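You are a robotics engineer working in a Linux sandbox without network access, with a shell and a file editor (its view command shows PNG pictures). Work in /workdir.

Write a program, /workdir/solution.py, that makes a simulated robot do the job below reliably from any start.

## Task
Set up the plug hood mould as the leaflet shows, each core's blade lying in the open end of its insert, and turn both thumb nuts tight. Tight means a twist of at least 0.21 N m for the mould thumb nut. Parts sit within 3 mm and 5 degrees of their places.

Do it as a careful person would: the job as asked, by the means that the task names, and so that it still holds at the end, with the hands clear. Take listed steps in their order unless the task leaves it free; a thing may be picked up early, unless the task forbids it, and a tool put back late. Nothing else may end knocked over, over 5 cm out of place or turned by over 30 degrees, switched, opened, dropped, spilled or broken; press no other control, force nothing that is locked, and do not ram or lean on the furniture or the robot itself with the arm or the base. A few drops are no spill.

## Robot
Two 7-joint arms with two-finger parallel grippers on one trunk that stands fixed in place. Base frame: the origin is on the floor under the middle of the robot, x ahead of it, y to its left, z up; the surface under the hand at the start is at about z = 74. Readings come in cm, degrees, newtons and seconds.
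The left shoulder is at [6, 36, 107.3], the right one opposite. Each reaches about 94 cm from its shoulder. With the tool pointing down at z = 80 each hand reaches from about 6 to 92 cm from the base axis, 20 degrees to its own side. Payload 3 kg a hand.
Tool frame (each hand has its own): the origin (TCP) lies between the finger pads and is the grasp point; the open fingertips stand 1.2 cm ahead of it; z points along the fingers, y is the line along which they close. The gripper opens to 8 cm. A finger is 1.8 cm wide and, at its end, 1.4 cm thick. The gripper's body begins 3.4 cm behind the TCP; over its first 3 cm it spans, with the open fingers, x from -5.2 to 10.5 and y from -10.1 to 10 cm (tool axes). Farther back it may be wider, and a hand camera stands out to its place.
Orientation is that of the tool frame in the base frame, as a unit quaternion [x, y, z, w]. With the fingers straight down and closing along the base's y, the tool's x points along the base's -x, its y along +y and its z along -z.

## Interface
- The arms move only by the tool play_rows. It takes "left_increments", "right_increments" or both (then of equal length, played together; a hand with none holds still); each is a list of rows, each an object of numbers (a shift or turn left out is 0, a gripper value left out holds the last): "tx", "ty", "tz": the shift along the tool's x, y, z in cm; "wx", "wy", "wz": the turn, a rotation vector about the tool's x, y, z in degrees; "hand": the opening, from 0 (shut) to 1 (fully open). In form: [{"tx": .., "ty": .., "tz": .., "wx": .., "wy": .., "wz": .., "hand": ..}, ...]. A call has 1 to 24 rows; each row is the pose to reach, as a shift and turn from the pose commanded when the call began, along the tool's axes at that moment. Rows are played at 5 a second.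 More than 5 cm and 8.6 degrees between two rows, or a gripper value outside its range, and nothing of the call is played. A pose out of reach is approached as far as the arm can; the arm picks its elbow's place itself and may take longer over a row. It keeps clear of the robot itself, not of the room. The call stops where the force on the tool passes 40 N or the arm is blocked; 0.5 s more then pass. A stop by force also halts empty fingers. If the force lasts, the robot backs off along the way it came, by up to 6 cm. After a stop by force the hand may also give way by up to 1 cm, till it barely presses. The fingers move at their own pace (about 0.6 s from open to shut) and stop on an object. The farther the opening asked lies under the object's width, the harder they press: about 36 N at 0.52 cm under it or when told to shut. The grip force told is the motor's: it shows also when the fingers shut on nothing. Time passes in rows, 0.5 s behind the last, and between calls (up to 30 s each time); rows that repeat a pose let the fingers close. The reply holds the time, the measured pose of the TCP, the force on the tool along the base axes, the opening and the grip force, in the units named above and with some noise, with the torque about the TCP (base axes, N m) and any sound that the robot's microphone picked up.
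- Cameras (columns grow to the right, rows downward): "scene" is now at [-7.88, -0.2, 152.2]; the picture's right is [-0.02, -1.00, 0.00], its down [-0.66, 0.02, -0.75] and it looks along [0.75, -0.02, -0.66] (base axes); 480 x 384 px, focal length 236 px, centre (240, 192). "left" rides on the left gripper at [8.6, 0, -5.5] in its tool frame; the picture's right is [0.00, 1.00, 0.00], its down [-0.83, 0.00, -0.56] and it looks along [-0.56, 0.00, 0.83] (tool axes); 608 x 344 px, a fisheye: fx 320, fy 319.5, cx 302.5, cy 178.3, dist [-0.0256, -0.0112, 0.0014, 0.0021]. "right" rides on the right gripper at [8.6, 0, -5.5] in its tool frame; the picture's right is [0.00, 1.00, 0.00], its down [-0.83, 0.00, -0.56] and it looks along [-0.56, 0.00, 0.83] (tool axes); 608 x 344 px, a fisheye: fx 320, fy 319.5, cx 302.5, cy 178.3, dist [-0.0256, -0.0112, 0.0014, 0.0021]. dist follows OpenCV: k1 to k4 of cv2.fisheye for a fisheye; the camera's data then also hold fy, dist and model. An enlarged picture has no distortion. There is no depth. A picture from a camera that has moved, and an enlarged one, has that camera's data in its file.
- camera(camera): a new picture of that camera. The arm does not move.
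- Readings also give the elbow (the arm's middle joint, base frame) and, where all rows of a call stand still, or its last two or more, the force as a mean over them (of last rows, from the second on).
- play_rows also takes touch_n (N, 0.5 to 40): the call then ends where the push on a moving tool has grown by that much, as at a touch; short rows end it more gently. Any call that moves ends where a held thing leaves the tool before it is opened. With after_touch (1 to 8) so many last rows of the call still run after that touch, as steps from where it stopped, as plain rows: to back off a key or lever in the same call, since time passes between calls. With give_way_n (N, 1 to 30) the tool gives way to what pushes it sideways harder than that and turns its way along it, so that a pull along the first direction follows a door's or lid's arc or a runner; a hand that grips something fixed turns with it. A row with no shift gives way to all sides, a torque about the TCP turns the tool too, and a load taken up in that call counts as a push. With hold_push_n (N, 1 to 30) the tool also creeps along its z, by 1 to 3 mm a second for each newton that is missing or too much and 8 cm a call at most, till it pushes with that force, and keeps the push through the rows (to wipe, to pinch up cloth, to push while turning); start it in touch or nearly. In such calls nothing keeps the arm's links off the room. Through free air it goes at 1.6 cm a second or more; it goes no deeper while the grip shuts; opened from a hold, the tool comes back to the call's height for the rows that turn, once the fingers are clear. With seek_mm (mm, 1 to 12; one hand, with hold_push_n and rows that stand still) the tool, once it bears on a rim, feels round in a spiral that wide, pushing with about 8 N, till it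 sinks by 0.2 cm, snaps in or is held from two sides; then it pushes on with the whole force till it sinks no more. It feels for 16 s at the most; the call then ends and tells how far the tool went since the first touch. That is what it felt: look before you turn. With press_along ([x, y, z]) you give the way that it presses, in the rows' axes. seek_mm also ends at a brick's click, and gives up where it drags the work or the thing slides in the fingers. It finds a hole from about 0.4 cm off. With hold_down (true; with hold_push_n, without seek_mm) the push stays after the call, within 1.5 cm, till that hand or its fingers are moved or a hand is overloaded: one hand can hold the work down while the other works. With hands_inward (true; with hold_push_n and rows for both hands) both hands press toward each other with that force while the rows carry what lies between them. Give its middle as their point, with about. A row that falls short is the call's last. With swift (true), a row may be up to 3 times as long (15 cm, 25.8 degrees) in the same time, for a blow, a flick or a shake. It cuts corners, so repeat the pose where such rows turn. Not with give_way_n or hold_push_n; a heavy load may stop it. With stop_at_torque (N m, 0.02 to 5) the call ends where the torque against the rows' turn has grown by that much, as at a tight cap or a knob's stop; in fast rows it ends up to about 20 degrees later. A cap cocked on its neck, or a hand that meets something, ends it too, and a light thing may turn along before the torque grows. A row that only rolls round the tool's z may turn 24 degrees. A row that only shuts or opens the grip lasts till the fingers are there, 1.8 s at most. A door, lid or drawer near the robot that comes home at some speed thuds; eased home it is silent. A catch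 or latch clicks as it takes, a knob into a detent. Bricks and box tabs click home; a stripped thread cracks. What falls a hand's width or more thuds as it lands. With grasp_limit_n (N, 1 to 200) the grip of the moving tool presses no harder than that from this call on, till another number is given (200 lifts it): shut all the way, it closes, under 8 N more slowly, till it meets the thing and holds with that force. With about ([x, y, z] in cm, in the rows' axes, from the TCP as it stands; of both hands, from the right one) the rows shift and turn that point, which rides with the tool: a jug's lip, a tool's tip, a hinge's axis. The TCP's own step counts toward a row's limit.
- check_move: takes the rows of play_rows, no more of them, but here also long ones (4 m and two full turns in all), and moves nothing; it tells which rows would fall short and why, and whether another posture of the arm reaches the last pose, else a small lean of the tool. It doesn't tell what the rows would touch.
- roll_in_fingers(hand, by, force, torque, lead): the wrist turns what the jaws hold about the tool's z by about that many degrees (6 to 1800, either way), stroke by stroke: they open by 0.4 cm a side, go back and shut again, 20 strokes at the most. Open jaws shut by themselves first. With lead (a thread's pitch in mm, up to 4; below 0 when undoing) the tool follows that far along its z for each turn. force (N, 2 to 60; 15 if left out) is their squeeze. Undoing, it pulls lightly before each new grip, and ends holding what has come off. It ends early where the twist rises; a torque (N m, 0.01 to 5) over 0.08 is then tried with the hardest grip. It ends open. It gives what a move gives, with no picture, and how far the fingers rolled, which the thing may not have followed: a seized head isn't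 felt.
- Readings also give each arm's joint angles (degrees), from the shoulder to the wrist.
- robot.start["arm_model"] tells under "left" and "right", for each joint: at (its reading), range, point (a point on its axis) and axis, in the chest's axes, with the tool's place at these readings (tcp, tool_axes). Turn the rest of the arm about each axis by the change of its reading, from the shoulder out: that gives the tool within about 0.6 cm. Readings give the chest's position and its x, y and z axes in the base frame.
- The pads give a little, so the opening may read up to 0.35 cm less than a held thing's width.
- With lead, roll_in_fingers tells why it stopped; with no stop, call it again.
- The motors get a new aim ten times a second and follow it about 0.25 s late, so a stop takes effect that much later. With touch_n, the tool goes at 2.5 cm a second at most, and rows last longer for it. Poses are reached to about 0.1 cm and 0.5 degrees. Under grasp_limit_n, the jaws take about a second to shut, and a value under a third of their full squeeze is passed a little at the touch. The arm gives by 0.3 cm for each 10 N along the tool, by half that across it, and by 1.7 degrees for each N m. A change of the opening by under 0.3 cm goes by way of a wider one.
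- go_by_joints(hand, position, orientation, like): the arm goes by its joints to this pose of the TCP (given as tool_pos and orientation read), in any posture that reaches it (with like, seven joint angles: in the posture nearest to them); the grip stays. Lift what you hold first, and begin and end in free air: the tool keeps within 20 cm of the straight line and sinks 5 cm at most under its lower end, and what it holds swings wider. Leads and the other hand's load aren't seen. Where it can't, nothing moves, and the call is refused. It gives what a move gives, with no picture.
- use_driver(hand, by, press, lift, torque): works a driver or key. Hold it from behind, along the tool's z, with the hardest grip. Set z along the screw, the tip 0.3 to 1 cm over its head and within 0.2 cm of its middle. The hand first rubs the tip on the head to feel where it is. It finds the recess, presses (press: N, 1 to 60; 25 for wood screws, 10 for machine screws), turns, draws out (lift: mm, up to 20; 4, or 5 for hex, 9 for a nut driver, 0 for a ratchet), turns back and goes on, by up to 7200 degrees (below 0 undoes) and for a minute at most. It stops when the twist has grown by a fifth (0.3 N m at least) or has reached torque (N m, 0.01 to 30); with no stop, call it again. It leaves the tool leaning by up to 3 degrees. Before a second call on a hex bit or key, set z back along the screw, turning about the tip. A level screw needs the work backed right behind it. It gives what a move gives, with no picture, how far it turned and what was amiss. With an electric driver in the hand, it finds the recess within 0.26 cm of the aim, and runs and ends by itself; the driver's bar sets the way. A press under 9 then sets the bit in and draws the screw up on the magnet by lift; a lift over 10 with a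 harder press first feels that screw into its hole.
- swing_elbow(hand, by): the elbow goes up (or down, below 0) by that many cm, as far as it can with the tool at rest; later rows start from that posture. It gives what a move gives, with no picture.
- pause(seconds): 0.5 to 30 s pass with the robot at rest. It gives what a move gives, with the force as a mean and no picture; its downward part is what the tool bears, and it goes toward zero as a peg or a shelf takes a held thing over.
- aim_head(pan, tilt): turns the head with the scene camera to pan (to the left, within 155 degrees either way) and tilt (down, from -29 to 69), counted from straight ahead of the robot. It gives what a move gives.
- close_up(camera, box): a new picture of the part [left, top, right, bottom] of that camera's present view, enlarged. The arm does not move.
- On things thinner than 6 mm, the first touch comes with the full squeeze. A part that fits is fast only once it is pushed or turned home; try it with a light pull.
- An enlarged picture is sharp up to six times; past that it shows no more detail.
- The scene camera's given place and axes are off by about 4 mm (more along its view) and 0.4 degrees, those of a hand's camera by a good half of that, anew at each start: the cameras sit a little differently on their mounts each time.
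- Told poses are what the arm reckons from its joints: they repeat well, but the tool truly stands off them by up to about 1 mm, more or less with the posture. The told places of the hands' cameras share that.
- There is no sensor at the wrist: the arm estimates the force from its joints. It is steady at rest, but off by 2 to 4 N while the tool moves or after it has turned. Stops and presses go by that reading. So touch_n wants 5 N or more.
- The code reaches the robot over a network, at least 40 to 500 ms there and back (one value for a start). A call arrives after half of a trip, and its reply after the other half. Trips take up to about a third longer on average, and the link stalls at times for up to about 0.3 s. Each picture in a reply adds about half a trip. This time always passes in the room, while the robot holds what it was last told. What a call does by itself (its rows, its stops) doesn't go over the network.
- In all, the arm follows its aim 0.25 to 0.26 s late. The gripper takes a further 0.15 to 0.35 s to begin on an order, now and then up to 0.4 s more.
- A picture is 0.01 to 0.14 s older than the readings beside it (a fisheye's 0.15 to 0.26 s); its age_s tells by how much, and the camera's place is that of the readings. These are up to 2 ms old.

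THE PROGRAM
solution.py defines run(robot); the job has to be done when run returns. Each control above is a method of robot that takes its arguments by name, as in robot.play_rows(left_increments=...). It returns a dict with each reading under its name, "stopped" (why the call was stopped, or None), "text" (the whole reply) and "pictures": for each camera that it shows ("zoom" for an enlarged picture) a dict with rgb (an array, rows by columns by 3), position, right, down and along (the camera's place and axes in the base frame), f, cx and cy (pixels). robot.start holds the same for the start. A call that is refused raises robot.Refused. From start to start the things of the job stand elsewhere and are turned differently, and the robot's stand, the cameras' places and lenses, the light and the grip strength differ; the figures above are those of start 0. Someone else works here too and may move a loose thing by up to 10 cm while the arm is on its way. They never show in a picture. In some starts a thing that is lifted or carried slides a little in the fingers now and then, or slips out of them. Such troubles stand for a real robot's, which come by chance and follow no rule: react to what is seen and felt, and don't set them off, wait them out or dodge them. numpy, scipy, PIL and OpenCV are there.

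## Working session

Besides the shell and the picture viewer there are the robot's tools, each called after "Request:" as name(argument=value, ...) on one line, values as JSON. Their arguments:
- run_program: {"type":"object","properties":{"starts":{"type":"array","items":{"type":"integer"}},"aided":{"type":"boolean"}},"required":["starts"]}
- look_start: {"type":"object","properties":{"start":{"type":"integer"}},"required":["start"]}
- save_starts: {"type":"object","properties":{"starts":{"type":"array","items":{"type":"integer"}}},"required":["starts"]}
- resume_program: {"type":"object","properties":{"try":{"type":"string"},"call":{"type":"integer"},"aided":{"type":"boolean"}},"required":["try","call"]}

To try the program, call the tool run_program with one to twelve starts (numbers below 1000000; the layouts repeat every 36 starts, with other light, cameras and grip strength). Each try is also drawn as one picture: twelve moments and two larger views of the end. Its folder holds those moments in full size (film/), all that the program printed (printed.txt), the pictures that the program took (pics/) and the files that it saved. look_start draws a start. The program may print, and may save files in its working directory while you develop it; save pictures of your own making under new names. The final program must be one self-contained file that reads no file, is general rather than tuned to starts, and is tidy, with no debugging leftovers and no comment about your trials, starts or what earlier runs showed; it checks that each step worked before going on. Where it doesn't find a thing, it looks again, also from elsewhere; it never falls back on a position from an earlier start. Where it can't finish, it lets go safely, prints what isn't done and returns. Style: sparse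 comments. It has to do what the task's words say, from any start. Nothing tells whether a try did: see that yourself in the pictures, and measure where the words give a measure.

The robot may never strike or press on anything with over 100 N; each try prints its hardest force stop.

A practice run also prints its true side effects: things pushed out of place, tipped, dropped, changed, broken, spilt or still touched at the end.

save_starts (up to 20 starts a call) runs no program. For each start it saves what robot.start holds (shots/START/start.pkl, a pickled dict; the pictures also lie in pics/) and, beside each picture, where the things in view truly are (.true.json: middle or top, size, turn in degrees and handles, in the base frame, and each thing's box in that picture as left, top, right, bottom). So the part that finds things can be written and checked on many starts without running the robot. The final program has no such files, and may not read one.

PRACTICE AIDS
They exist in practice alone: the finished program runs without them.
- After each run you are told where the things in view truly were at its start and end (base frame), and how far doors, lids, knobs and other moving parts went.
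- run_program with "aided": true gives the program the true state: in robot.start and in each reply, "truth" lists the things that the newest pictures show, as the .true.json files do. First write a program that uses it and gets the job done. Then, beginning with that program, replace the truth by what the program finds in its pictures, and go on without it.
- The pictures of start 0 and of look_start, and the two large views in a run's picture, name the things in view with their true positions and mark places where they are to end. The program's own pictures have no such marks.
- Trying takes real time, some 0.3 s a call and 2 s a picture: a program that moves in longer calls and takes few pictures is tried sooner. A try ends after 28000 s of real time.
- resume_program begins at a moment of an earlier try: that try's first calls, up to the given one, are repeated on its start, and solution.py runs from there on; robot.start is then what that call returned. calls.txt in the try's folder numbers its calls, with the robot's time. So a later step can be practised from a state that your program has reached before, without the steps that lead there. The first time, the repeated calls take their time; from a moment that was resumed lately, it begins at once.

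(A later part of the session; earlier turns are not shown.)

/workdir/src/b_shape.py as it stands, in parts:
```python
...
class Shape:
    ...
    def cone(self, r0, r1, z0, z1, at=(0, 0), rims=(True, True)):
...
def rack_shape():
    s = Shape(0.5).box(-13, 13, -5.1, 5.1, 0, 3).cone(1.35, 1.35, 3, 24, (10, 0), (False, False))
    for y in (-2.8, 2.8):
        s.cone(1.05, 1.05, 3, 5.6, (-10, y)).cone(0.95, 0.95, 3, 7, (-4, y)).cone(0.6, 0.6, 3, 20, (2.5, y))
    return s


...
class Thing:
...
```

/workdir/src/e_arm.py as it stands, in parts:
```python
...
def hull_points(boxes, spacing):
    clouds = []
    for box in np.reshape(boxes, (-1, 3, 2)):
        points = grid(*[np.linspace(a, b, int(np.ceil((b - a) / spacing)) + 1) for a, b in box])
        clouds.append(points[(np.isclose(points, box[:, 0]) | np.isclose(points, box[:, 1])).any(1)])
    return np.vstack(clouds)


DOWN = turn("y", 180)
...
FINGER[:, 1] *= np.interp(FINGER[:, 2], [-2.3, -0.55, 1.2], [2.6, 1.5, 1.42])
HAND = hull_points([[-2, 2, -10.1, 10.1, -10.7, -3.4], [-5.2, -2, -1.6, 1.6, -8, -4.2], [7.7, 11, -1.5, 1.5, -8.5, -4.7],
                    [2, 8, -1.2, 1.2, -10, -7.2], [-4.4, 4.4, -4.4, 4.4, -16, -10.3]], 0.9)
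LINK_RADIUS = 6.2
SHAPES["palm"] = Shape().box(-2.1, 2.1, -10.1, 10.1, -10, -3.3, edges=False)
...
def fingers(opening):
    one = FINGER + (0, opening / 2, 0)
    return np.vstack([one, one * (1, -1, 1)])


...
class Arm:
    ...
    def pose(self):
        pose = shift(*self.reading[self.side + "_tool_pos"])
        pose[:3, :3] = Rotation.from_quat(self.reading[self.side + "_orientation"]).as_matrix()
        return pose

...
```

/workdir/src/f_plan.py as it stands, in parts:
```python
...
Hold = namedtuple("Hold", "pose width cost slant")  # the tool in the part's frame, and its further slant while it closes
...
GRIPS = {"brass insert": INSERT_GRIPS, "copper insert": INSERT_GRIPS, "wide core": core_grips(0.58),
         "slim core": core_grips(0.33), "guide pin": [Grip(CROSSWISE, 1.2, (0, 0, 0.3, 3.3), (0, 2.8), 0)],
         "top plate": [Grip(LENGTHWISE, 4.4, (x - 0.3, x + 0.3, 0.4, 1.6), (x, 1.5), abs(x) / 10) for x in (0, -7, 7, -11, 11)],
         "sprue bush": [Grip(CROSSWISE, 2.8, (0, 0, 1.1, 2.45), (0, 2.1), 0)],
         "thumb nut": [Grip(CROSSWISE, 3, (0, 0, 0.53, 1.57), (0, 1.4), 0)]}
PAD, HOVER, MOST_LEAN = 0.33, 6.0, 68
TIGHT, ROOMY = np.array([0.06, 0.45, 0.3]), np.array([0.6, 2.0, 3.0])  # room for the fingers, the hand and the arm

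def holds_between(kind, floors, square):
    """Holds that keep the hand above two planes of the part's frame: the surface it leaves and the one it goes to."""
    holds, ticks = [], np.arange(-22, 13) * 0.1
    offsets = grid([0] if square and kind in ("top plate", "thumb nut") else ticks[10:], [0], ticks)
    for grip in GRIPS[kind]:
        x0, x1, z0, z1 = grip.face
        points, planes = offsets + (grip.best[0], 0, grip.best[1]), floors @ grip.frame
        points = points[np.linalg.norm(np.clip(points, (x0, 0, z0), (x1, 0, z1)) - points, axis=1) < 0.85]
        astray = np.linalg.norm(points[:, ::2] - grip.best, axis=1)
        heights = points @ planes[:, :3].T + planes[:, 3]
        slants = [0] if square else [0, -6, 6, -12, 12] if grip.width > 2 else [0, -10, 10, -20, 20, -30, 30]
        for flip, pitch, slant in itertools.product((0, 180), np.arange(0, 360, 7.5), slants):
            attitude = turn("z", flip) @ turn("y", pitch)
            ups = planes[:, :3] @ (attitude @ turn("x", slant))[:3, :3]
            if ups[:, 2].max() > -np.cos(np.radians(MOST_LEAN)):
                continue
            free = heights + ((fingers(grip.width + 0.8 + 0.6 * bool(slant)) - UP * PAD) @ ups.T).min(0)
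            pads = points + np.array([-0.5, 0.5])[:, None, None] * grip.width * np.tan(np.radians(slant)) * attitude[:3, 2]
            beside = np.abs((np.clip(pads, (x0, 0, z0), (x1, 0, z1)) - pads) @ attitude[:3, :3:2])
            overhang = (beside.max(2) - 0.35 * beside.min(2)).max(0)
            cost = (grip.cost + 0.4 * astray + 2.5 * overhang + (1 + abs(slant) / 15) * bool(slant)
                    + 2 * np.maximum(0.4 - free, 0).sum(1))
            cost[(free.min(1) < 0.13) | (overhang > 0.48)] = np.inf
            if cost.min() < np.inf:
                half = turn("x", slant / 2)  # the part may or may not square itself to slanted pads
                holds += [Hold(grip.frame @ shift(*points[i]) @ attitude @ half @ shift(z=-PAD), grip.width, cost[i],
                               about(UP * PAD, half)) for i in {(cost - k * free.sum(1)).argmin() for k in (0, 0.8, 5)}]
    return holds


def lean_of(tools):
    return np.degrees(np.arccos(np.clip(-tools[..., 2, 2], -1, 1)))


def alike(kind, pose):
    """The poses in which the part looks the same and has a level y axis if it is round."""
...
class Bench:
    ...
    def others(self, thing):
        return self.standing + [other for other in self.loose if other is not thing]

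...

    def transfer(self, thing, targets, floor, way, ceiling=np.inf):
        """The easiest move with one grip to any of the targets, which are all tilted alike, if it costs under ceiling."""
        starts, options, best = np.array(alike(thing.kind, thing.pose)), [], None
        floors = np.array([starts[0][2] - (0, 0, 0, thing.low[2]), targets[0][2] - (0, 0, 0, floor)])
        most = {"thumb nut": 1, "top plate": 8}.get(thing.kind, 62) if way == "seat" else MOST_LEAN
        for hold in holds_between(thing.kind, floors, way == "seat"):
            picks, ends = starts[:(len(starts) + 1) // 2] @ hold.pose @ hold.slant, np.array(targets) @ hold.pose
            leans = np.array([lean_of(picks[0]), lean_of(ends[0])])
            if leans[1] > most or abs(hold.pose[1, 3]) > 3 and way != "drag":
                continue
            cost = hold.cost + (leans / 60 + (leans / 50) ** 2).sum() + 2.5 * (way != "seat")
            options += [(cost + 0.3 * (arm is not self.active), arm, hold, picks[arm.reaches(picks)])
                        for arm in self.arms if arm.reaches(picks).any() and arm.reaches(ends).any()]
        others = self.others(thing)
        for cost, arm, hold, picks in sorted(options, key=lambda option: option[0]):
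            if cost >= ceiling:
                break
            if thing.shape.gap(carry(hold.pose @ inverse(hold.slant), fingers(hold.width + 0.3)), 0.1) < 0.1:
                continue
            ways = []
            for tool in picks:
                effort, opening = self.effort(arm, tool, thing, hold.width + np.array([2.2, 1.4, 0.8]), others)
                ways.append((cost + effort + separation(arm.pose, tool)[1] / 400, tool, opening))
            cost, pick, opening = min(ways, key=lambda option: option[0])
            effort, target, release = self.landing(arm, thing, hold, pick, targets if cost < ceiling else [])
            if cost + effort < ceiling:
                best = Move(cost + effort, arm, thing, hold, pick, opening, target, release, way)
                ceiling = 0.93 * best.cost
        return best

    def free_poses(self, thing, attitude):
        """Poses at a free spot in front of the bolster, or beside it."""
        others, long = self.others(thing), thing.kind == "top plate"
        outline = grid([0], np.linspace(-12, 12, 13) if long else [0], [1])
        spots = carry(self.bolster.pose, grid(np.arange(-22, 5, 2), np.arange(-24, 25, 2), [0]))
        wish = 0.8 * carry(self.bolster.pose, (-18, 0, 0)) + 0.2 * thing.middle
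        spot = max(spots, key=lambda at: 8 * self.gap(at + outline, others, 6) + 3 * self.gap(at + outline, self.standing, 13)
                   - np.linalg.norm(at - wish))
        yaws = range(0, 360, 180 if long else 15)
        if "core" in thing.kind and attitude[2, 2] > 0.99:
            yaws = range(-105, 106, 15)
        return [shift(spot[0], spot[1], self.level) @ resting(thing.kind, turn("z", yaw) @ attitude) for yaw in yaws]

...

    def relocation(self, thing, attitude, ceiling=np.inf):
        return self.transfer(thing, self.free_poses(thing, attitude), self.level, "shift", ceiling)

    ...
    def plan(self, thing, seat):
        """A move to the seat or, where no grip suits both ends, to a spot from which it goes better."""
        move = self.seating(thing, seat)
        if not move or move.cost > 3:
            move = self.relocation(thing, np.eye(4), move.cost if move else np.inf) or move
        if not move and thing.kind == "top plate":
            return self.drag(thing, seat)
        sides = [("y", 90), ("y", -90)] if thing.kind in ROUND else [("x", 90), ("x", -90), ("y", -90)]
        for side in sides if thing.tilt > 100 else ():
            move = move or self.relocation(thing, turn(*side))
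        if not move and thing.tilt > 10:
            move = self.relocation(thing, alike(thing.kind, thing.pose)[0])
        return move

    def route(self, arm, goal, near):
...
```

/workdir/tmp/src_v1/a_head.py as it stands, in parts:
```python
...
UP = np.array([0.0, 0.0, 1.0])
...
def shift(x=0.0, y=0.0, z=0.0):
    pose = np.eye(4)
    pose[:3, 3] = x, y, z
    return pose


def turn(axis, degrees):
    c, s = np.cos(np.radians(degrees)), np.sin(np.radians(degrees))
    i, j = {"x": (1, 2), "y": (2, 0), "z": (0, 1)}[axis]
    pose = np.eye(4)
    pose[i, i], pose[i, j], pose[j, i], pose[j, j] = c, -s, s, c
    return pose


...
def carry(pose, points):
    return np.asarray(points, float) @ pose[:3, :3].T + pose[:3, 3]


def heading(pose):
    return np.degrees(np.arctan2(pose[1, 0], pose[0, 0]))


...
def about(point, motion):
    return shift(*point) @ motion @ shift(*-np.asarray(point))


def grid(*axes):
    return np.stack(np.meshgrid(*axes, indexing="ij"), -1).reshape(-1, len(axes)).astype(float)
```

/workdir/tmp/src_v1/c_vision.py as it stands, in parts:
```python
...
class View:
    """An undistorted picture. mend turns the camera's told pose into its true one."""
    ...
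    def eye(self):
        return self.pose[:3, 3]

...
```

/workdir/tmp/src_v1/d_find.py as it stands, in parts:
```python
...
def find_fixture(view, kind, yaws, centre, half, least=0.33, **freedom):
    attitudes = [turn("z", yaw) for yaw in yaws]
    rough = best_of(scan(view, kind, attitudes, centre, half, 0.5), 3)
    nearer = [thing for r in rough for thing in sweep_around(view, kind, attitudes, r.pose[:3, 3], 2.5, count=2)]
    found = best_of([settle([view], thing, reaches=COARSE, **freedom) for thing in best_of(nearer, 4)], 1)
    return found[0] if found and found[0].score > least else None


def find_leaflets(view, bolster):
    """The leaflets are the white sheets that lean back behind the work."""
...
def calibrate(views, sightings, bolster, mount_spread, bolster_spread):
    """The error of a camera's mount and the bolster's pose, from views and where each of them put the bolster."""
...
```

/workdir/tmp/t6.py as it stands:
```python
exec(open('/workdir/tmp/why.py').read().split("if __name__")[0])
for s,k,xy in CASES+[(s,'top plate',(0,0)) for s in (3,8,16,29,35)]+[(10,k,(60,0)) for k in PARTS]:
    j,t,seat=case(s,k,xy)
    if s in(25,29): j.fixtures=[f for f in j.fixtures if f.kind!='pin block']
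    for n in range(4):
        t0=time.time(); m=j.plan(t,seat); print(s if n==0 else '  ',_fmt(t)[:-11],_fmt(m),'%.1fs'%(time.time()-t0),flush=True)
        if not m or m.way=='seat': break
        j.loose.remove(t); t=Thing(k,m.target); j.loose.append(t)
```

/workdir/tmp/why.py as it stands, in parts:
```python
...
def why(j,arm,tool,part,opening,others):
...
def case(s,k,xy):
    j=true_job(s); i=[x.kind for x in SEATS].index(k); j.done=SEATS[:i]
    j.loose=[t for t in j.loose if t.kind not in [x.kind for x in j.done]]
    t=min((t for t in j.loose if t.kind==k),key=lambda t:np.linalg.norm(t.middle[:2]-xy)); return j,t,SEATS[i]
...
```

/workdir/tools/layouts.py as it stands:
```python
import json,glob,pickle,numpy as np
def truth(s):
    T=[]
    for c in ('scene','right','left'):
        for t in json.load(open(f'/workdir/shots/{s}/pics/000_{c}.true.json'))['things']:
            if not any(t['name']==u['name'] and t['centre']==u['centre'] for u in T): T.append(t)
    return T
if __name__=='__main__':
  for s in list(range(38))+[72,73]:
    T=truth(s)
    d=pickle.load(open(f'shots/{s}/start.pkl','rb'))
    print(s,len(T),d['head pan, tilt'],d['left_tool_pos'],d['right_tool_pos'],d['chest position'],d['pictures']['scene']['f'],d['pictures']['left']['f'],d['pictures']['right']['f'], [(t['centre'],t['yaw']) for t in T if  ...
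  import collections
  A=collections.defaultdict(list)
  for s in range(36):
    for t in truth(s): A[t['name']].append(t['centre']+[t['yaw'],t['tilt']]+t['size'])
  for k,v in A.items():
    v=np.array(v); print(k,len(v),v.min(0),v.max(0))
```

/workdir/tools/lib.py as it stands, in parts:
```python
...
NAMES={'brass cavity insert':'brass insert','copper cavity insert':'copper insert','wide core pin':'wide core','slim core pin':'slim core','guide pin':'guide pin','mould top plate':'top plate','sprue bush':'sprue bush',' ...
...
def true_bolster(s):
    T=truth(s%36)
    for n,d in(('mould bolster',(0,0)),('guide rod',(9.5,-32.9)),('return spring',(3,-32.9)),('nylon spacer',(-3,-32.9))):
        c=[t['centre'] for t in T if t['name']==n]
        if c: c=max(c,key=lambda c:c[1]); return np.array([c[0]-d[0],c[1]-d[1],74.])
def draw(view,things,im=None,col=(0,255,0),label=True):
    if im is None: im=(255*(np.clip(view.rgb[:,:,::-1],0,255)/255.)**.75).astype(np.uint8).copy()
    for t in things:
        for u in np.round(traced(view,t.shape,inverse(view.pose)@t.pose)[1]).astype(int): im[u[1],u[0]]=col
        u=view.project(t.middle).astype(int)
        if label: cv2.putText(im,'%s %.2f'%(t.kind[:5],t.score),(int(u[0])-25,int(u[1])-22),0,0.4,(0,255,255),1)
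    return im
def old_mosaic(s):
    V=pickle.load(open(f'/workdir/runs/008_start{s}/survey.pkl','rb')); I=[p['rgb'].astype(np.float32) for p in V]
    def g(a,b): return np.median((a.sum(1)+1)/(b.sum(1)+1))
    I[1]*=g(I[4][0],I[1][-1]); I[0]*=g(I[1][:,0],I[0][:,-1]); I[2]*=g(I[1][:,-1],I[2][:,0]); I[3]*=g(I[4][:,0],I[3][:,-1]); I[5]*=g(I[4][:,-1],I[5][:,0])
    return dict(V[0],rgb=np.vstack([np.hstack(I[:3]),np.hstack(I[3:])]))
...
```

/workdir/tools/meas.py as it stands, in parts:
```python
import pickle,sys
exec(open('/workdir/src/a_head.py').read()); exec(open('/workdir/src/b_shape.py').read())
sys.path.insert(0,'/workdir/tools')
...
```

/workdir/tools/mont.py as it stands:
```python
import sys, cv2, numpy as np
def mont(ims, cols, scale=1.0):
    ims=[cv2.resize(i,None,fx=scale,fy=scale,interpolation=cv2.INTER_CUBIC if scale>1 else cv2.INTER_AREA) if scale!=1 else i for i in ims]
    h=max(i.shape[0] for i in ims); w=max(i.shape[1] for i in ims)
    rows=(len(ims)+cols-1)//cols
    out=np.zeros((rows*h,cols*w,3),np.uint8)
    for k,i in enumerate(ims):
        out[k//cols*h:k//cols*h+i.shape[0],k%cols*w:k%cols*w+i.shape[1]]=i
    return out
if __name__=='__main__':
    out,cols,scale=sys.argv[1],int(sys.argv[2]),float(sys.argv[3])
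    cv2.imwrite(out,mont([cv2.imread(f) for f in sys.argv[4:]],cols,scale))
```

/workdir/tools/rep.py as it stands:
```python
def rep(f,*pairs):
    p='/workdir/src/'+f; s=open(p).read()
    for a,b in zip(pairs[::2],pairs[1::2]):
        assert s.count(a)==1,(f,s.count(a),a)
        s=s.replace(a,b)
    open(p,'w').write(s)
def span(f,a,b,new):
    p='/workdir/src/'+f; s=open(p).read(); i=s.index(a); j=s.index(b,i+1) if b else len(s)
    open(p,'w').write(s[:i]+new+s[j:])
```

```bash
cd /workdir && python3 - <<'E'
exec(open('tools/rep.py').read())
span('f_plan.py','def holds_between','def lean_of','''def bite(pads, attitude, face):
    """How deeply square pads with these middles overlap the face."""
    low, high, axes = np.array(face[::2]), np.array(face[1::2]), attitude[:3:2, :3:2]
    off, half = pads[..., ::2] - (low + high) / 2, (high - low) / 2
    return np.minimum(PAD_HALF + half @ np.abs(axes) - np.abs(off @ axes), PAD_HALF * np.abs(axes[0]).sum() + half - np.abs(off)).min(-1)


def holds_between(kind, floors, square, step):
    """Holds that keep the fingers above two planes of the part's frame: the surface it leaves and the one it goes to."""
    holds, ticks = [], np.arange(-22, 13) * 0.1
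    offsets = grid([0] if square and kind in ("top plate", "thumb nut") else ticks[10:], [0], ticks)
    for grip in GRIPS[kind]:
        points, planes = offsets + (grip.best[0], 0, grip.best[1]), floors @ grip.frame
        points = points[bite(points, np.eye(4), grip.face) > 0]
        heights, astray = points @ planes[:, :3].T + planes[:, 3], np.linalg.norm(points[:, ::2] - grip.best, axis=1)
        slants = [0] if square else np.arange(-22.5, 23, step) * (0.55 if grip.width > 2 else 1.3)
        for flip, pitch, slant in itertools.product((0, 180), np.arange(0, 360, step), slants):
            attitude = turn("z", flip) @ turn("y", pitch)
            ups = planes[:, :3] @ (attitude @ turn("x", slant))[:3, :3]
            if ups[:, 2].max() > -np.cos(np.radians(MOST_LEAN)):
                continue
            free = heights + ((fingers(grip.width + 0.8 + 0.6 * bool(slant)) - UP * PAD) @ ups.T).min(0)
            uneven = grip.width / 2 * np.tan(np.radians(slant)) * attitude[:3, 2]
            depth = bite(np.array([points - uneven, points + uneven]), attitude, grip.face).min(0)
            cost = (grip.cost + 0.4 * astray + 3 * np.maximum(PAD_HALF - depth, 0) + (1 + abs(slant) / 15) * bool(slant)
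                    + 2 * np.maximum(0.3 - free, 0).sum(1))
            cost[(free.min(1) < 0.13) | (depth < 0.39)] = np.inf
            if cost.min() < np.inf:
                half = turn("x", slant / 2)  # the part may or may not square itself to slanted pads
                holds += [Hold(grip.frame @ shift(*points[i]) @ attitude @ half @ shift(z=-PAD), grip.width, cost[i],
                               about(UP * PAD, half)) for i in {(cost - k * free.sum(1)).argmin() for k in (0, 0.8, 5)}]
    return holds


''')
rep('f_plan.py','PAD, HOVER, MOST_LEAN = 0.33, 6.0, 68','PAD, PAD_HALF, HOVER, MOST_LEAN = 0.33, 0.875, 6.0, 68',
'(x - 0.3, x + 0.3, 0.4, 1.6), (x, 1.5)','(x - 0.3, x + 0.3, 0.4, 1.3), (x, 1.5)',
'def transfer(self, thing, targets, floor, way, ceiling=np.inf):','def transfer(self, thing, targets, floor, way, ceiling=np.inf, step=7.5):',
'floors, way == "seat"):','floors, way == "seat", step):',
'''def relocation(self, thing, attitude, ceiling=np.inf):
        return self.transfer(thing, self.free_poses(thing, attitude), self.level, "shift", ceiling)''',
'''def relocation(self, thing, attitude, **search):
        return self.transfer(thing, self.free_poses(thing, attitude), self.level, "shift", **search)''',
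'np.eye(4), move.cost if move else np.inf) or move','np.eye(4), ceiling=move.cost if move else np.inf) or move',
'''        if not move and thing.tilt > 10:
            move = self.relocation(thing, alike(thing.kind, thing.pose)[0])
        return move
''','''        return move or self.relocation(thing, alike(thing.kind, thing.pose)[0], step=2.5)
''',
'''        if "core" in thing.kind and attitude[2, 2] > 0.99:
            yaws = range(-105, 106, 15)
''','')
E
OMP_NUM_THREADS=1 python3 tmp/t6.py | cut -c1-170 | grep -v "^   thumb"
```

```text
16 thumb nut[87.1  -1.8  74.78] h-22 t0 Move(right c7.75 w3.0 hc0.2 open5.2/4.2 pick y-150 l38 end y105 l38 SHIFT sl0 at[0.  0.  1.6]) 0.3s
28 thumb nut[88.    3.9  74.78] h11 t0 Move(left c7.83 w3.0 hc0.2 open5.2/4.2 pick y165 l38 end y-105 l38 SHIFT sl0 at[0.  0.  1.6]) 0.3s
25 thumb nut[ 86.7  -27.1   74.78] h122 t0 Move(right c7.87 w3.0 hc3.0 open5.2/4.2 pick y90 l11 end y90 l9 SHIFT sl8 at[-0.3  0.   1.8]) 0.8s
33 thumb nut[77.    0.4  74.78] h-153 t0 Move(left c4.93 w3.0 hc1.4 open5.2/4.2 pick y15 l4 end y15 l2 SHIFT sl4 at[0.  0.  1.4]) 0.6s
25 guide pin[66.8 19.5 74.6] h-158 t90 Move(left c4.97 w1.2 hc2.0 open3.4/2.4 pick y22 l2 end y22 l2 SHIFT sl0 at[0.5 0.  2.8]) 0.6s
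   guide pin[45.   3.  74.6] h-41 t90 Move(left c4.97 w1.2 hc2.0 open3.4/2.4 pick y22 l2 end y22 l2 SHIFT sl0 at[0.5 0.  2.8]) 0.7s
   guide pin[45.  -1.  74.6] h22 t90 Move(left c4.97 w1.2 hc2.0 open3.4/2.4 pick y22 l2 end y22 l2 SHIFT sl0 at[0.5 0.  2.8]) 0.7s
   guide pin[45.  -1.  74.6] h22 t90 Move(left c4.97 w1.2 hc2.0 open3.4/2.4 pick y22 l2 end y22 l2 SHIFT sl0 at[0.5 0.  2.8]) 0.7s
29 guide pin[77.9 23.2 74.6] h-73 t90 Move(left c5.09 w1.2 hc2.0 open3.4/2.4 pick y-73 l2 end y-73 l2 SHIFT sl0 at[0.5 0.  2.8]) 0.6s
   guide pin[50.   3.  74.6] h44 t90 Move(right c5.18 w1.2 hc2.0 open3.4/2.4 pick y107 l2 end y107 l2 SHIFT sl0 at[0.5 0.  2.8]) 0.7s
   guide pin[50.  -1.  74.6] h107 t90 Move(right c5.18 w1.2 hc2.0 open3.4/2.4 pick y107 l2 end y107 l2 SHIFT sl0 at[0.5 0.  2.8]) 0.7s
   guide pin[50.  -1.  74.6] h107 t90 Move(right c5.18 w1.2 hc2.0 open3.4/2.4 pick y107 l2 end y107 l2 SHIFT sl0 at[0.5 0.  2.8]) 0.7s
6 sprue bush[ 74.1  -37.9   75.39] h-91 t90 Move(right c4.99 w2.8 hc0.0 open5.0/4.0 pick y-91 l13 end y-166 l13 SHIFT sl0 at[0.  0.  2.1]) 1.2s
   sprue bush[ 45.   -17.    75.39] h-49 t90 Move(left c6.64 w2.8 hc0.9 open5.0/4.0 pick y-166 l45 end y-135 l45 SEAT sl0 at[0.  0.  2.5]) 0.5s
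7 slim core[ 86.6 -31.2  75.6] h155 t0 Move(right c5.34 w0.7 hc1.4 open2.9/1.9 pick y-25 l8 end y-15 l8 SHIFT sl0 at[4.1 0.  2. ]) 1.0s
   slim core[ 45.  -12.   75.6] h165 t0 Move(left c1.30 w1.6 hc0.0 open3.8/2.0 pick y-15 l0 end y180 l0 SEAT sl0 at[0.  0.  2.6]) 0.2s
13 wide core[ 88.3 -37.   75.6] h149 t0 Move(right c8.25 w1.2 hc1.4 open3.4/2.4 pick y149 l38 end y150 l38 SHIFT sl0 at[4.1 0.  2. ]) 0.9s
   wide core[ 45.  -17.   75.6] h150 t0 Move(left c0.68 w1.6 hc0.0 open3.8/2.8 pick y-30 l0 end y180 l0 SEAT sl0 at[0.  0.  2.6]) 0.1s
35 wide core[ 93.5 -33.5  75.6] h-175 t0 None 6.1s
16 slim core[ 88.5 -32.2  75.6] h-81 t0 Move(right c6.40 w1.6 hc2.3 open3.8/2.8 pick y-81 l21 end y-30 l12 SHIFT sl-20 at[0.  0.  2.6]) 0.8s
   slim core[ 50.  -12.   75.6] h-30 t0 Move(left c1.11 w1.6 hc0.0 open3.8/2.0 pick y-30 l0 end y0 l0 SEAT sl0 at[0.  0.  2.6]) 0.2s
23 slim core[ 86.7 -26.5  75.6] h-133 t0 Move(right c6.69 w1.6 hc1.6 open3.8/2.8 pick y47 l12 end y45 l9 SHIFT sl10 at[0.  0.  2.6]) 0.8s
   slim core[45.  -7.  75.6] h-135 t0 Move(left c1.36 w1.6 hc0.0 open3.8/2.0 pick y45 l0 end y180 l0 SEAT sl0 at[0.  0.  2.6]) 0.2s
1 wide core[ 83.2 -26.6  75.6] h160 t0 Move(right c7.44 w1.2 hc3.0 open3.4/2.4 pick y160 l12 end y150 l9 SHIFT sl-10 at[4.1 0.  2. ]) 1.1s
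   wide core[43.  -7.  75.6] h150 t0 Move(left c0.68 w1.6 hc0.0 open3.8/2.8 pick y-30 l0 end y180 l0 SEAT sl0 at[0.  0.  2.6]) 0.1s
3 top plate[81.1  0.3 74.8] h-4 t0 Move(right c8.87 w4.4 hc1.6 open6.6/5.6 pick y-94 l38 end y-90 l38 SHIFT sl0 at[0.  0.1 2.1]) 0.5s
   top plate[50.  -1.  74.8] h0 t0 Move(right c1.65 w4.4 hc0.1 open6.6/5.6 pick y90 l0 end y90 l0 SEAT sl0 at[0.  0.  1.3]) 0.2s
8 top plate[80.  -6.  74.8] h0 t0 Move(right c4.19 w4.4 hc0.1 open6.6/5.6 pick y90 l8 end y90 l8 SHIFT sl0 at[0.  0.  1.3]) 0.6s
   top plate[50.  -6.  74.8] h0 t0 Move(right c1.65 w4.4 hc0.1 open6.6/5.6 pick y90 l0 end y90 l0 SEAT sl0 at[0.  0.  1.3]) 0.2s
16 top plate[79.8 -6.2 74.8] h-3 t0 Move(right c4.12 w4.4 hc0.1 open6.6/5.6 pick y87 l8 end y90 l8 SHIFT sl0 at[0.  0.  1.3]) 0.6s
   top plate[50.  -6.  74.8] h0 t0 Move(right c1.65 w4.4 hc0.1 open6.6/5.6 pick y90 l0 end y90 l0 SEAT sl0 at[0.  0.  1.3]) 0.2s
29 top plate[79.5 -1.8 74.8] h0 t0 Move(right c4.66 w4.4 hc0.1 open6.6/5.6 pick y90 l15 end y90 l15 SHIFT sl0 at[0.  0.1 1.4]) 0.5s
   top plate[50.  -1.  74.8] h0 t0 Move(right c1.65 w4.4 hc0.1 open6.6/5.6 pick y90 l0 end y90 l0 SEAT sl0 at[0.  0.  1.3]) 0.2s
35 top plate[83.2 -4.5 74.8] h-175 t0 Move(right c10.22 w4.4 hc3.8 open6.6/5.6 pick y-85 l4 end y-85 l2 DRAG sl-4 at[ 0.  11.   1.6]) 11.0s
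   top plate[78.7  -9.86 74.8 ] h-175 t0 Move(right c2.26 w4.4 hc0.1 open6.6/5.6 pick y95 l0 end y90 l0 SEAT sl0 at[0.  0.  1.3]) 0.1s
10 brass insert[53.1  7.1 75. ] h31 t0 Move(right c2.03 w4.0 hc0.6 open5.4/5.2 pick y121 l0 end y90 l0 SEAT sl0 at[0.  0.  2.1]) 0.2s
10 copper insert[59.1 10.6 75. ] h-13 t0 Move(right c1.87 w4.0 hc0.6 open6.2/5.2 pick y77 l0 end y90 l0 SEAT sl0 at[0.  0.  2.1]) 0.2s
10 wide core[ 71.3 -27.8  75.6] h-105 t0 Move(right c0.91 w1.6 hc0.2 open3.8/2.8 pick y75 l0 end y180 l0 SEAT sl0 at[0.  0.  3.2]) 0.1s
10 slim core[ 48.8 -13.6  75.6] h-78 t0 Move(left c1.31 w1.6 hc0.0 open3.8/2.0 pick y-78 l0 end y0 l0 SEAT sl0 at[0.  0.  2.6]) 0.2s
10 guide pin[52.9  2.4 76.1] h149 t0 Move(right c0.84 w1.2 hc0.2 open3.4/2.4 pick y-0 l0 end y90 l0 SEAT sl0 at[0.  0.  3.3]) 1.7s
10 top plate[72.7 -6.9 74.8] h1 t0 Move(right c1.95 w4.4 hc0.1 open5.8/5.6 pick y91 l0 end y90 l0 SEAT sl0 at[0.  0.  1.3]) 0.2s
10 sprue bush[ 79.7  -31.6   75.22] h122 t0 Move(right c1.46 w2.8 hc0.1 open5.0/4.0 pick y-75 l0 end y-60 l0 SEAT sl0 at[0.  0.  2.4]) 0.5s
10 thumb nut[ 80.   -19.    74.78] h-73 t0 Move(right c0.44 w3.0 hc0.0 open5.2/4.2 pick y30 l0 end y45 l0 SEAT sl0 at[0.  0.  1.4]) 0.1s
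```

```bash
cd /workdir && python3 - <<'E'
exec(open('tools/rep.py').read())
span('e_arm.py','HAND = hull','LINK_RADIUS','''HAND = np.vstack([hull_points([[-2, 2, -10.1, 10.1, -10.7, -3.4], [-5.2, -2, -1.6, 1.6, -8, -4.2],
                               [2, 8, -1.2, 1.2, -10, -7.2], [-4.4, 4.4, -4.4, 4.4, -16, -10.3]], 0.9),
                  carry(shift(9.2, 0, -6.6) @ turn("y", -34), hull_points([-1.42, 1.42] * 3, 0.75))])
''')
E
OMP_NUM_THREADS=1 python3 tmp/t6.py | cut -c1-170 | grep -E "pin|bush|^35 w"; python3 - <<'E'
import json
for s in (35,):
    for t in json.load(open(f'/workdir/shots/{s}/pics/000_scene.true.json')) if 0 else []: print(t)
E
ls runs/002_start0/pics runs/004_start0/pics runs/006_start0/pics runs/007_start0/pics | head -80; grep -h -o '"name": "[^"]*"' -r shots/*/ | sort | uniq -c
```

```text
25 guide pin[66.8 19.5 74.6] h-158 t90 Move(left c4.97 w1.2 hc2.0 open3.4/2.4 pick y22 l2 end y22 l2 SHIFT sl0 at[0.5 0.  2.8]) 0.7s
   guide pin[45.   3.  74.6] h-41 t90 Move(right c8.97 w1.2 hc2.0 open3.4/2.4 pick y22 l30 end y-90 l60 SEAT sl0 at[0.8 0.  2.8]) 0.5s
29 guide pin[77.9 23.2 74.6] h-73 t90 Move(left c5.09 w1.2 hc2.0 open3.4/2.4 pick y-73 l2 end y-73 l2 SHIFT sl0 at[0.5 0.  2.8]) 0.6s
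   guide pin[50.   3.  74.6] h44 t90 Move(right c8.38 w1.2 hc2.0 open3.4/2.4 pick y107 l30 end y-90 l60 SEAT sl0 at[0.8 0.  2.8]) 0.4s
6 sprue bush[ 74.1  -37.9   75.39] h-91 t90 Move(right c4.99 w2.8 hc0.0 open5.0/4.0 pick y-91 l13 end y-166 l13 SHIFT sl0 at[0.  0.  2.1]) 1.3s
   sprue bush[ 45.   -17.    75.39] h-49 t90 Move(left c6.17 w2.8 hc0.9 open5.0/4.0 pick y-166 l38 end y-135 l52 SEAT sl0 at[0.1 0.  2.6]) 0.4s
35 wide core[ 93.5 -33.5  75.6] h-175 t0 None 6.5s
10 guide pin[52.9  2.4 76.1] h149 t0 Move(right c0.84 w1.2 hc0.2 open3.4/2.4 pick y-0 l0 end y90 l0 SEAT sl0 at[0.  0.  3.3]) 1.7s
10 sprue bush[ 79.7  -31.6   75.22] h122 t0 Move(right c1.46 w2.8 hc0.1 open5.0/4.0 pick y-75 l0 end y-60 l0 SEAT sl0 at[0.  0.  2.4]) 0.5s
runs/002_start0/pics:
000_left.json
000_left.png
000_right.json
000_right.png
000_scene.json
000_scene.png

runs/004_start0/pics:
000_left.json
000_left.png
000_right.json
000_right.png
000_scene.json
000_scene.png
003_scene.json
003_scene.png
004_zoom.json
004_zoom.png
005_zoom.json
005_zoom.png
006_zoom.json
006_zoom.png
007_zoom.json
007_zoom.png
008_zoom.json
008_zoom.png
009_zoom.json
009_zoom.png

runs/006_start0/pics:
000_left.json
000_left.png
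000_right.json
000_right.png
000_scene.json
000_scene.png
003_scene.json
003_scene.png

runs/007_start0/pics:
000_left.json
000_left.png
000_right.json
000_right.png
000_scene.json
000_scene.png
005_zoom.json
005_zoom.png
006_zoom.json
006_zoom.png
010_zoom.json
010_zoom.png
012_zoom.json
012_zoom.png
015_zoom.json
015_zoom.png
017_zoom.json
017_zoom.png
018_zoom.json
018_zoom.png
022_zoom.json
022_zoom.png
023_zoom.json
023_zoom.png
    240 "name": "brass cavity insert"
    240 "name": "copper cavity insert"
      6 "name": "guide pin block"
    237 "name": "guide pin"
     57 "name": "guide rod"
     54 "name": "mould bolster"
    240 "name": "mould thumb nut"
    120 "name": "mould top plate"
     75 "name": "nylon spacer"
     30 "name": "press iron"
     21 "name": "return spring"
    240 "name": "slim core pin"
    120 "name": "sprue bush"
    240 "name": "wide core pin"
```

```bash
cd /workdir && cat > tmp/t7.py <<'E'
exec(open('/workdir/tmp/why.py').read().split("if __name__")[0])
j,t,seat=case(35,'wide core',(93,-33)); a=j.arms[1]; others=j.others(t)
for x,z in ((4.1,2.0),(4.7,2.4)):
  for yaw in (0,180,20,160):
    print('x',x,'yaw',yaw)
    for side in (-28,-24,-20,-16,-12):
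        row=[]
        for fwd in (20,22.5,25,27.5,30,35,40):
            tool=shift(*carry(t.pose,(x,0,z)))@turn('y',-fwd)@turn('x',side)@turn('z',yaw+5)@DOWN@shift(z=-PAD)
            row.append(why(j,a,tool,Thing('guide pin',shift()),2.0,others))
        print('  %4d'%side,' '.join('%-6s'%(r[:4]+r[-2:]*(':' in r)) for r in row))
E
OMP_NUM_THREADS=1 python3 tmp/t7.py; grep -h -A22 '"press iron"' -r shots/0 shots/1 shots/2 shots/3 shots/4 shots/5 | tr -d ' \n' | cut -c1-300
```

```text
x 4.1 yaw 0
   -28 far    far    far    ik     tabl   tabl   tabl  
   -24 far    far    far    tabl   tabl   tabl   tabl  
   -20 far    far    tabl   tabl   tabl   tabl   tabl  
   -16 far    rack:h rack:h rack:h rack:h bols:h bols:h
   -12 far    rack:h rack:h rack:h rack:h bols:h bols:h
x 4.1 yaw 180
   -28 far    far    far    ik     tabl   tabl   tabl  
   -24 far    far    far    tabl   tabl   tabl   tabl  
   -20 far    far    tabl   tabl   tabl   tabl   tabl  
   -16 far    rack:h rack:h rack:h rack:h rack:h rack:h
   -12 far    rack:h rack:h rack:h rack:h rack:h rack:h
x 4.1 yaw 20
   -28 far    far    far    ik     tabl   tabl   tabl  
   -24 far    far    far    tabl   tabl   tabl   tabl  
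   -20 far    far    tabl   tabl   tabl   tabl   tabl  
   -16 far    tabl   tabl   tabl   tabl   tabl   tabl  
   -12 far    bush:h tabl   tabl   tabl   tabl   tabl  
x 4.1 yaw 160
   -28 far    far    far    ik     leaf:h leaf:h leaf:h
   -24 far    far    far    leaf:h leaf:h leaf:h rack:h
   -20 far    far    leaf:h leaf:h rack:h rack:h rack:h
   -16 far    rack:h rack:h rack:h rack:h rack:h rack:h
   -12 far    rack:h rack:h rack:h rack:h rack:h rack:h
x 4.7 yaw 0
   -28 far    far    bols:h bols:h bols:h bols:h bols:h
   -24 far    rack:h rack:h rack:h bols:h bols:h bols:h
   -20 far    rack:h rack:h rack:h rack:h rack:h bols:h
   -16 rack:h rack:h rack:h rack:h rack:h rack:h bols:h
   -12 rack:h rack:h rack:h rack:h rack:h rack:h bols:h
x 4.7 yaw 180
   -28 far    far    bols:h bols:h bols:h bols:h bols:h
   -24 far    rack:h rack:h rack:h bols:h bols:h bols:h
   -20 far    rack:h rack:h rack:h rack:h rack:h rack:h
   -16 rack:h rack:h rack:h rack:h rack:h rack:h rack:h
   -12 rack:h rack:h rack:h rack:h rack:h rack:h rack:h
x 4.7 yaw 20
   -28 far    far    bols:h tabl   tabl   tabl   tabl  
   -24 far    bols:h bols:h bols:h bols:h tabl   tabl  
   -20 far    bush:h bols:h bols:h bols:h bols:h tabl  
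   -16 bush:h bush:h bush:h bush:h bush:h bols:h bols:h
   -12 OK     bush:h bush:h bush:h bush:h bush:h bols:h
x 4.7 yaw 160
   -28 far    far    leaf:h leaf:h leaf:h leaf:h rack:h
   -24 far    leaf:h leaf:h rack:h rack:h rack:h rack:h
   -20 far    rack:h rack:h rack:h rack:h rack:h rack:h
   -16 rack:h rack:h rack:h rack:h rack:h rack:h rack:h
   -12 rack:h rack:h rack:h rack:h rack:h rack:h rack:h
{"time_s":0.0,"things":[{"name":"brasscavityinsert","centre":[69.2,14.6,75.0],"size":[2.4,4.0,2.0],"yaw":-75.0,"tilt":0,"foot_top_z":[74.0,76.0],"box":[181,187,187,195]},{"name":"widecorepin","centre":[49.3,2.6,75.6],"size":[1.6,5.2,3.2],"yaw":159.0,"tilt":0,"foot_top_z":[74.0,77.2],"box":[202,211,2
```

Request:
look_start(start=35)

```text
time_s: 0.0
left_tool_pos: [56.55, 28.01, 100.15]
left_orientation: [0.0, 1.0, 0.0, 0.0]
left_contact_force: [0.0, 0.0, 0.0]
left_wrist_torque: [0.0, 0.0, 0.0]
left_gripper_width: 7.99
left_gripper_force: 0.0
left_joint angles: [6.8, -1.2, 2.1, 131.0, 0.1, 50.2, 8.9]
left_elbow: [13.49, 34.81, 139.11]
right_tool_pos: [60.0, -17.71, 100.12]
right_orientation: [-0.001, 1.0, 0.0, 0.001]
right_contact_force: [0.0, 0.0, 0.0]
right_wrist_torque: [0.0, 0.0, 0.0]
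right_gripper_width: 7.99
right_gripper_force: 0.1
right_joint angles: [14.0, 8.1, 4.9, 119.1, -0.9, 52.8, 19.3]
right_elbow: [18.02, -32.29, 137.4]
chest position: [0.02, -0.01, 107.3]
chest axes: [[1.0, 0.0, 0.0], [0.0, 1.0, 0.0], [0.0, 0.0, 1.0]]
head pan, tilt: [-1.4, 46.4]
pictures: runs/014_start35/pics/000_scene.png, runs/014_start35/pics/000_right.png, runs/014_start35/pics/000_left.png
```

```bash
cd /workdir && python3 - <<'E'
exec(open('/workdir/tools/lib.py').read())
for s in (6,13,25,29,35,9):
    B=true_bolster(s); seen={}
    for f in glob.glob(f'shots/{s}/**/*.true.json',recursive=True):
        for t in json.load(open(f))['things']:
            if t['name'] not in NAMES or t['tilt']>3: seen[t['name'],tuple(t['centre'])]=(t['size'],t['yaw'],t['tilt'])
    print(s,B,[(k[0],(np.array(k[1])-B).round(1).tolist(),v) for k,v in seen.items()])
for s in range(36):
    for f in glob.glob(f'shots/{s}/**/*.true.json',recursive=True):
        for t in json.load(open(f))['things']:
            if t['name']=='press iron': print(s,(np.array(t['centre'])-true_bolster(s)).round(1),t['size'],end='; '); break
        break
im=old_mosaic(7)['rgb']; cv2.imwrite('tmp/a.png',cv2.resize(np.clip(im[:500,760:,::-1],0,255).astype(np.uint8),None,fx=1.6,fy=1.6))
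E
```

```text
6 [ 63. -11.  74.] [('sprue bush', [11.1, -26.9, 1.4], ([2.8, 2.8, 2.5], 179.0, 90)), ('guide pin block', [15.0, 19.7, 0.9], ([6.0, 10.0, 1.8], -90.0, 0)), ('mould bolster', [0.0, 0.0, 3.6], ([25.0, 9.0, 7.2], -90.0, 0))]
13 [ 63. -11.  74.] [('mould bolster', [0.0, 0.0, 3.6], ([25.0, 9.0, 7.2], -90.0, 0)), ('guide rod', [9.5, -32.9, 10.2], ([1.2, 1.2, 19.7], -90.0, 0))]
25 [63. -1. 74.] [('guide pin', [3.8, 20.5, 0.6], ([1.2, 1.2, 4.2], 112.0, 90)), ('guide rod', [9.5, -32.9, 10.2], ([1.2, 1.2, 19.7], -90.0, 0)), ('press iron', [17.0, -35.7, 13.8], ([2.7, 2.7, 20.4], -90.0, 0))]
29 [68. -1. 74.] [('guide pin', [9.9, 24.2, 0.6], ([1.2, 1.2, 4.2], -163.0, 90)), ('guide rod', [9.5, -32.9, 10.2], ([1.2, 1.2, 19.7], -90.0, 0)), ('nylon spacer', [-3.0, -32.9, 4.3], ([2.1, 2.1, 2.6], -90.0, 0))]
35 [68. -6. 74.] [('mould bolster', [0.0, 0.0, 3.6], ([25.0, 9.0, 7.2], -90.0, 0)), ('nylon spacer', [-3.0, -32.9, 4.3], ([2.1, 2.1, 2.6], -90.0, 0))]
9 [63. -6. 74.] [('mould bolster', [0.0, 0.0, 3.6], ([25.0, 9.0, 7.2], -90.0, 0)), ('nylon spacer', [-3.0, -32.9, 4.3], ([2.1, 2.1, 2.6], -90.0, 0))]
2 [ 17.  -35.7  13.8] [2.7, 2.7, 20.4]; 7 [ 17.  -35.7  13.8] [2.7, 2.7, 20.4]; 16 [ 17.  -35.7  13.8] [2.7, 2.7, 20.4]; 18 [ 17.  -35.7  13.8] [2.7, 2.7, 20.4]; 21 [ 17.  -35.7  13.8] [2.7, 2.7, 20.4]; 22 [ 17.  -35.7  13.8] [2.7, 2.7, 20.4]; 23 [ 17.  -35.7  13.8] [2.7, 2.7, 20.4]; 24 [ 17.  -35.7  13.8] [2.7, 2.7, 20.4]; 25 [ 17.  -35.7  13.8] [2.7, 2.7, 20.4]; 26 [ 17.  -35.7  13.8] [2.7, 2.7, 20.4]; 
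```

View /workdir/tmp/a.png

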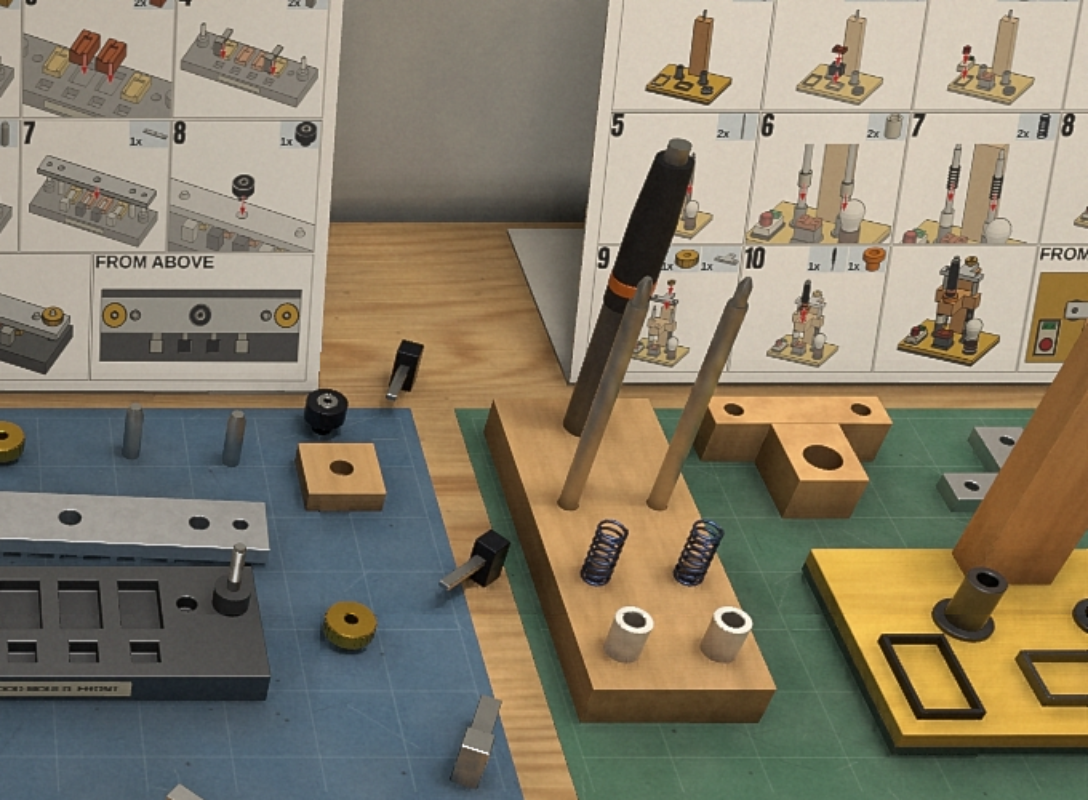

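```bash
cd /workdir && python3 - <<'E'
exec(open('tools/rep.py').read())
rep('b_shape.py','''.cone(1.35, 1.35, 3, 24, (10, 0), (False, False))
''','''
    s.cone(0.85, 0.85, 3, 13, (10, 0), (True, False)).cone(1.35, 1.35, 13, 24, (10, 0), (False, False))
''')
rep('f_plan.py','''.sum() + 2.5 * (way != "seat")''','''.sum() + ((leans[1] / 32) ** 2 if way == "seat" else 2.5)''')
exec(open('/workdir/tools/lib.py').read())
v=View(old_mosaic(7)); B=true_bolster(7)
b=find_fixture(v,'bolster',range(-30,31,2),np.array([66,0,74.]),(24,36),rise=.5)
mend,b=calibrate([v],[b],Thing('bolster',shift(*B)),[.4,.4,.6,.007,.007,.007],[1e-3]*3+[1e-4]*3); v.pose=v.told@mend
r=find_fixture(v,'rack',range(-6,7,3),B+(8,-5,0),(24,48)); print(r.pose[:3,3]-B,heading(r.pose))
im=draw(v,[r]+find_leaflets(v,b),label=False); cv2.imwrite('tmp/a.png',cv2.resize(im[60:480,900:1300],None,fx=2,fy=2))
E
OMP_NUM_THREADS=1 python3 tmp/t6.py | cut -c1-170 | grep -E "pin|bush|core"
```

```text
[  6.9  -35.62   0.  ] 0.01250829859449823
25 guide pin[66.8 19.5 74.6] h-158 t90 Move(left c4.97 w1.2 hc2.0 open3.4/2.4 pick y22 l2 end y22 l2 SHIFT sl0 at[0.5 0.  2.8]) 0.6s
   guide pin[45.   3.  74.6] h-41 t90 Move(right c10.47 w1.2 hc2.0 open3.4/2.4 pick y22 l30 end y60 l60 SHIFT sl0 at[0.8 0.  2.8]) 0.5s
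   guide pin[45.  -1.  76.1] h60 t0 Move(left c0.84 w1.2 hc0.2 open3.4/2.4 pick y0 l0 end y-90 l0 SEAT sl0 at[0.  0.  3.3]) 1.6s
29 guide pin[77.9 23.2 74.6] h-73 t90 Move(left c5.09 w1.2 hc2.0 open3.4/2.4 pick y-73 l2 end y-73 l2 SHIFT sl0 at[0.5 0.  2.8]) 0.6s
   guide pin[50.   3.  74.6] h44 t90 Move(left c10.31 w1.2 hc2.0 open3.4/2.4 pick y107 l30 end y60 l60 SHIFT sl0 at[0.8 0.  2.8]) 0.6s
   guide pin[50.  -1.  76.1] h60 t0 Move(right c0.84 w1.2 hc0.2 open3.4/2.4 pick y0 l0 end y90 l0 SEAT sl0 at[0.  0.  3.3]) 1.5s
6 sprue bush[ 74.1  -37.9   75.39] h-91 t90 Move(right c4.99 w2.8 hc0.0 open5.0/4.0 pick y-91 l13 end y-166 l13 SHIFT sl0 at[0.  0.  2.1]) 1.2s
   sprue bush[ 45.   -17.    75.39] h-49 t90 Move(left c8.62 w2.8 hc0.9 open5.0/4.0 pick y-166 l45 end y-135 l45 SEAT sl0 at[0.  0.  2.5]) 0.8s
7 slim core[ 86.6 -31.2  75.6] h155 t0 Move(right c5.34 w0.7 hc1.4 open2.9/1.9 pick y-25 l8 end y-15 l8 SHIFT sl0 at[4.1 0.  2. ]) 1.1s
   slim core[ 45.  -12.   75.6] h165 t0 Move(left c1.30 w1.6 hc0.0 open3.8/2.0 pick y-15 l0 end y180 l0 SEAT sl0 at[0.  0.  2.6]) 0.2s
13 wide core[ 88.3 -37.   75.6] h149 t0 Move(right c8.25 w1.2 hc1.4 open3.4/2.4 pick y149 l38 end y150 l38 SHIFT sl0 at[4.1 0.  2. ]) 1.0s
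   wide core[ 45.  -17.   75.6] h150 t0 Move(left c0.68 w1.6 hc0.0 open3.8/2.8 pick y-30 l0 end y180 l0 SEAT sl0 at[0.  0.  2.6]) 0.1s
35 wide core[ 93.5 -33.5  75.6] h-175 t0 Move(right c11.49 w1.2 hc4.2 open2.6/2.4 pick y-175 l35 end y155 l30 SHIFT sl-23 at[3.  0.  2.3]) 6.2s
   wide core[ 50.  -16.   75.6] h155 t0 Move(left c0.68 w1.6 hc0.0 open3.8/2.8 pick y-25 l0 end y180 l0 SEAT sl0 at[0.  0.  2.6]) 0.1s
16 slim core[ 88.5 -32.2  75.6] h-81 t0 Move(right c6.40 w1.6 hc2.3 open3.8/2.8 pick y-81 l21 end y-30 l12 SHIFT sl-20 at[0.  0.  2.6]) 0.7s
   slim core[ 50.  -12.   75.6] h-30 t0 Move(left c1.11 w1.6 hc0.0 open3.8/2.0 pick y-30 l0 end y0 l0 SEAT sl0 at[0.  0.  2.6]) 0.2s
23 slim core[ 86.7 -26.5  75.6] h-133 t0 Move(right c6.69 w1.6 hc1.6 open3.8/2.8 pick y47 l12 end y45 l9 SHIFT sl10 at[0.  0.  2.6]) 0.9s
   slim core[45.  -7.  75.6] h-135 t0 Move(left c1.36 w1.6 hc0.0 open3.8/2.0 pick y45 l0 end y180 l0 SEAT sl0 at[0.  0.  2.6]) 0.2s
1 wide core[ 83.2 -26.6  75.6] h160 t0 Move(right c6.43 w1.2 hc1.4 open3.4/2.4 pick y160 l7 end y150 l7 SHIFT sl0 at[4.1 0.  2. ]) 1.0s
   wide core[43.  -7.  75.6] h150 t0 Move(left c0.68 w1.6 hc0.0 open3.8/2.8 pick y-30 l0 end y180 l0 SEAT sl0 at[0.  0.  2.6]) 0.1s
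10 wide core[ 71.3 -27.8  75.6] h-105 t0 Move(right c0.91 w1.6 hc0.2 open3.8/2.8 pick y75 l0 end y180 l0 SEAT sl0 at[0.  0.  3.2]) 0.1s
10 slim core[ 48.8 -13.6  75.6] h-78 t0 Move(left c1.31 w1.6 hc0.0 open3.8/2.0 pick y-78 l0 end y0 l0 SEAT sl0 at[0.  0.  2.6]) 0.2s
10 guide pin[52.9  2.4 76.1] h149 t0 Move(right c0.84 w1.2 hc0.2 open3.4/2.4 pick y-0 l0 end y90 l0 SEAT sl0 at[0.  0.  3.3]) 1.6s
10 sprue bush[ 79.7  -31.6   75.22] h122 t0 Move(right c1.46 w2.8 hc0.1 open5.0/4.0 pick y-75 l0 end y-60 l0 SEAT sl0 at[0.  0.  2.4]) 0.4s
```

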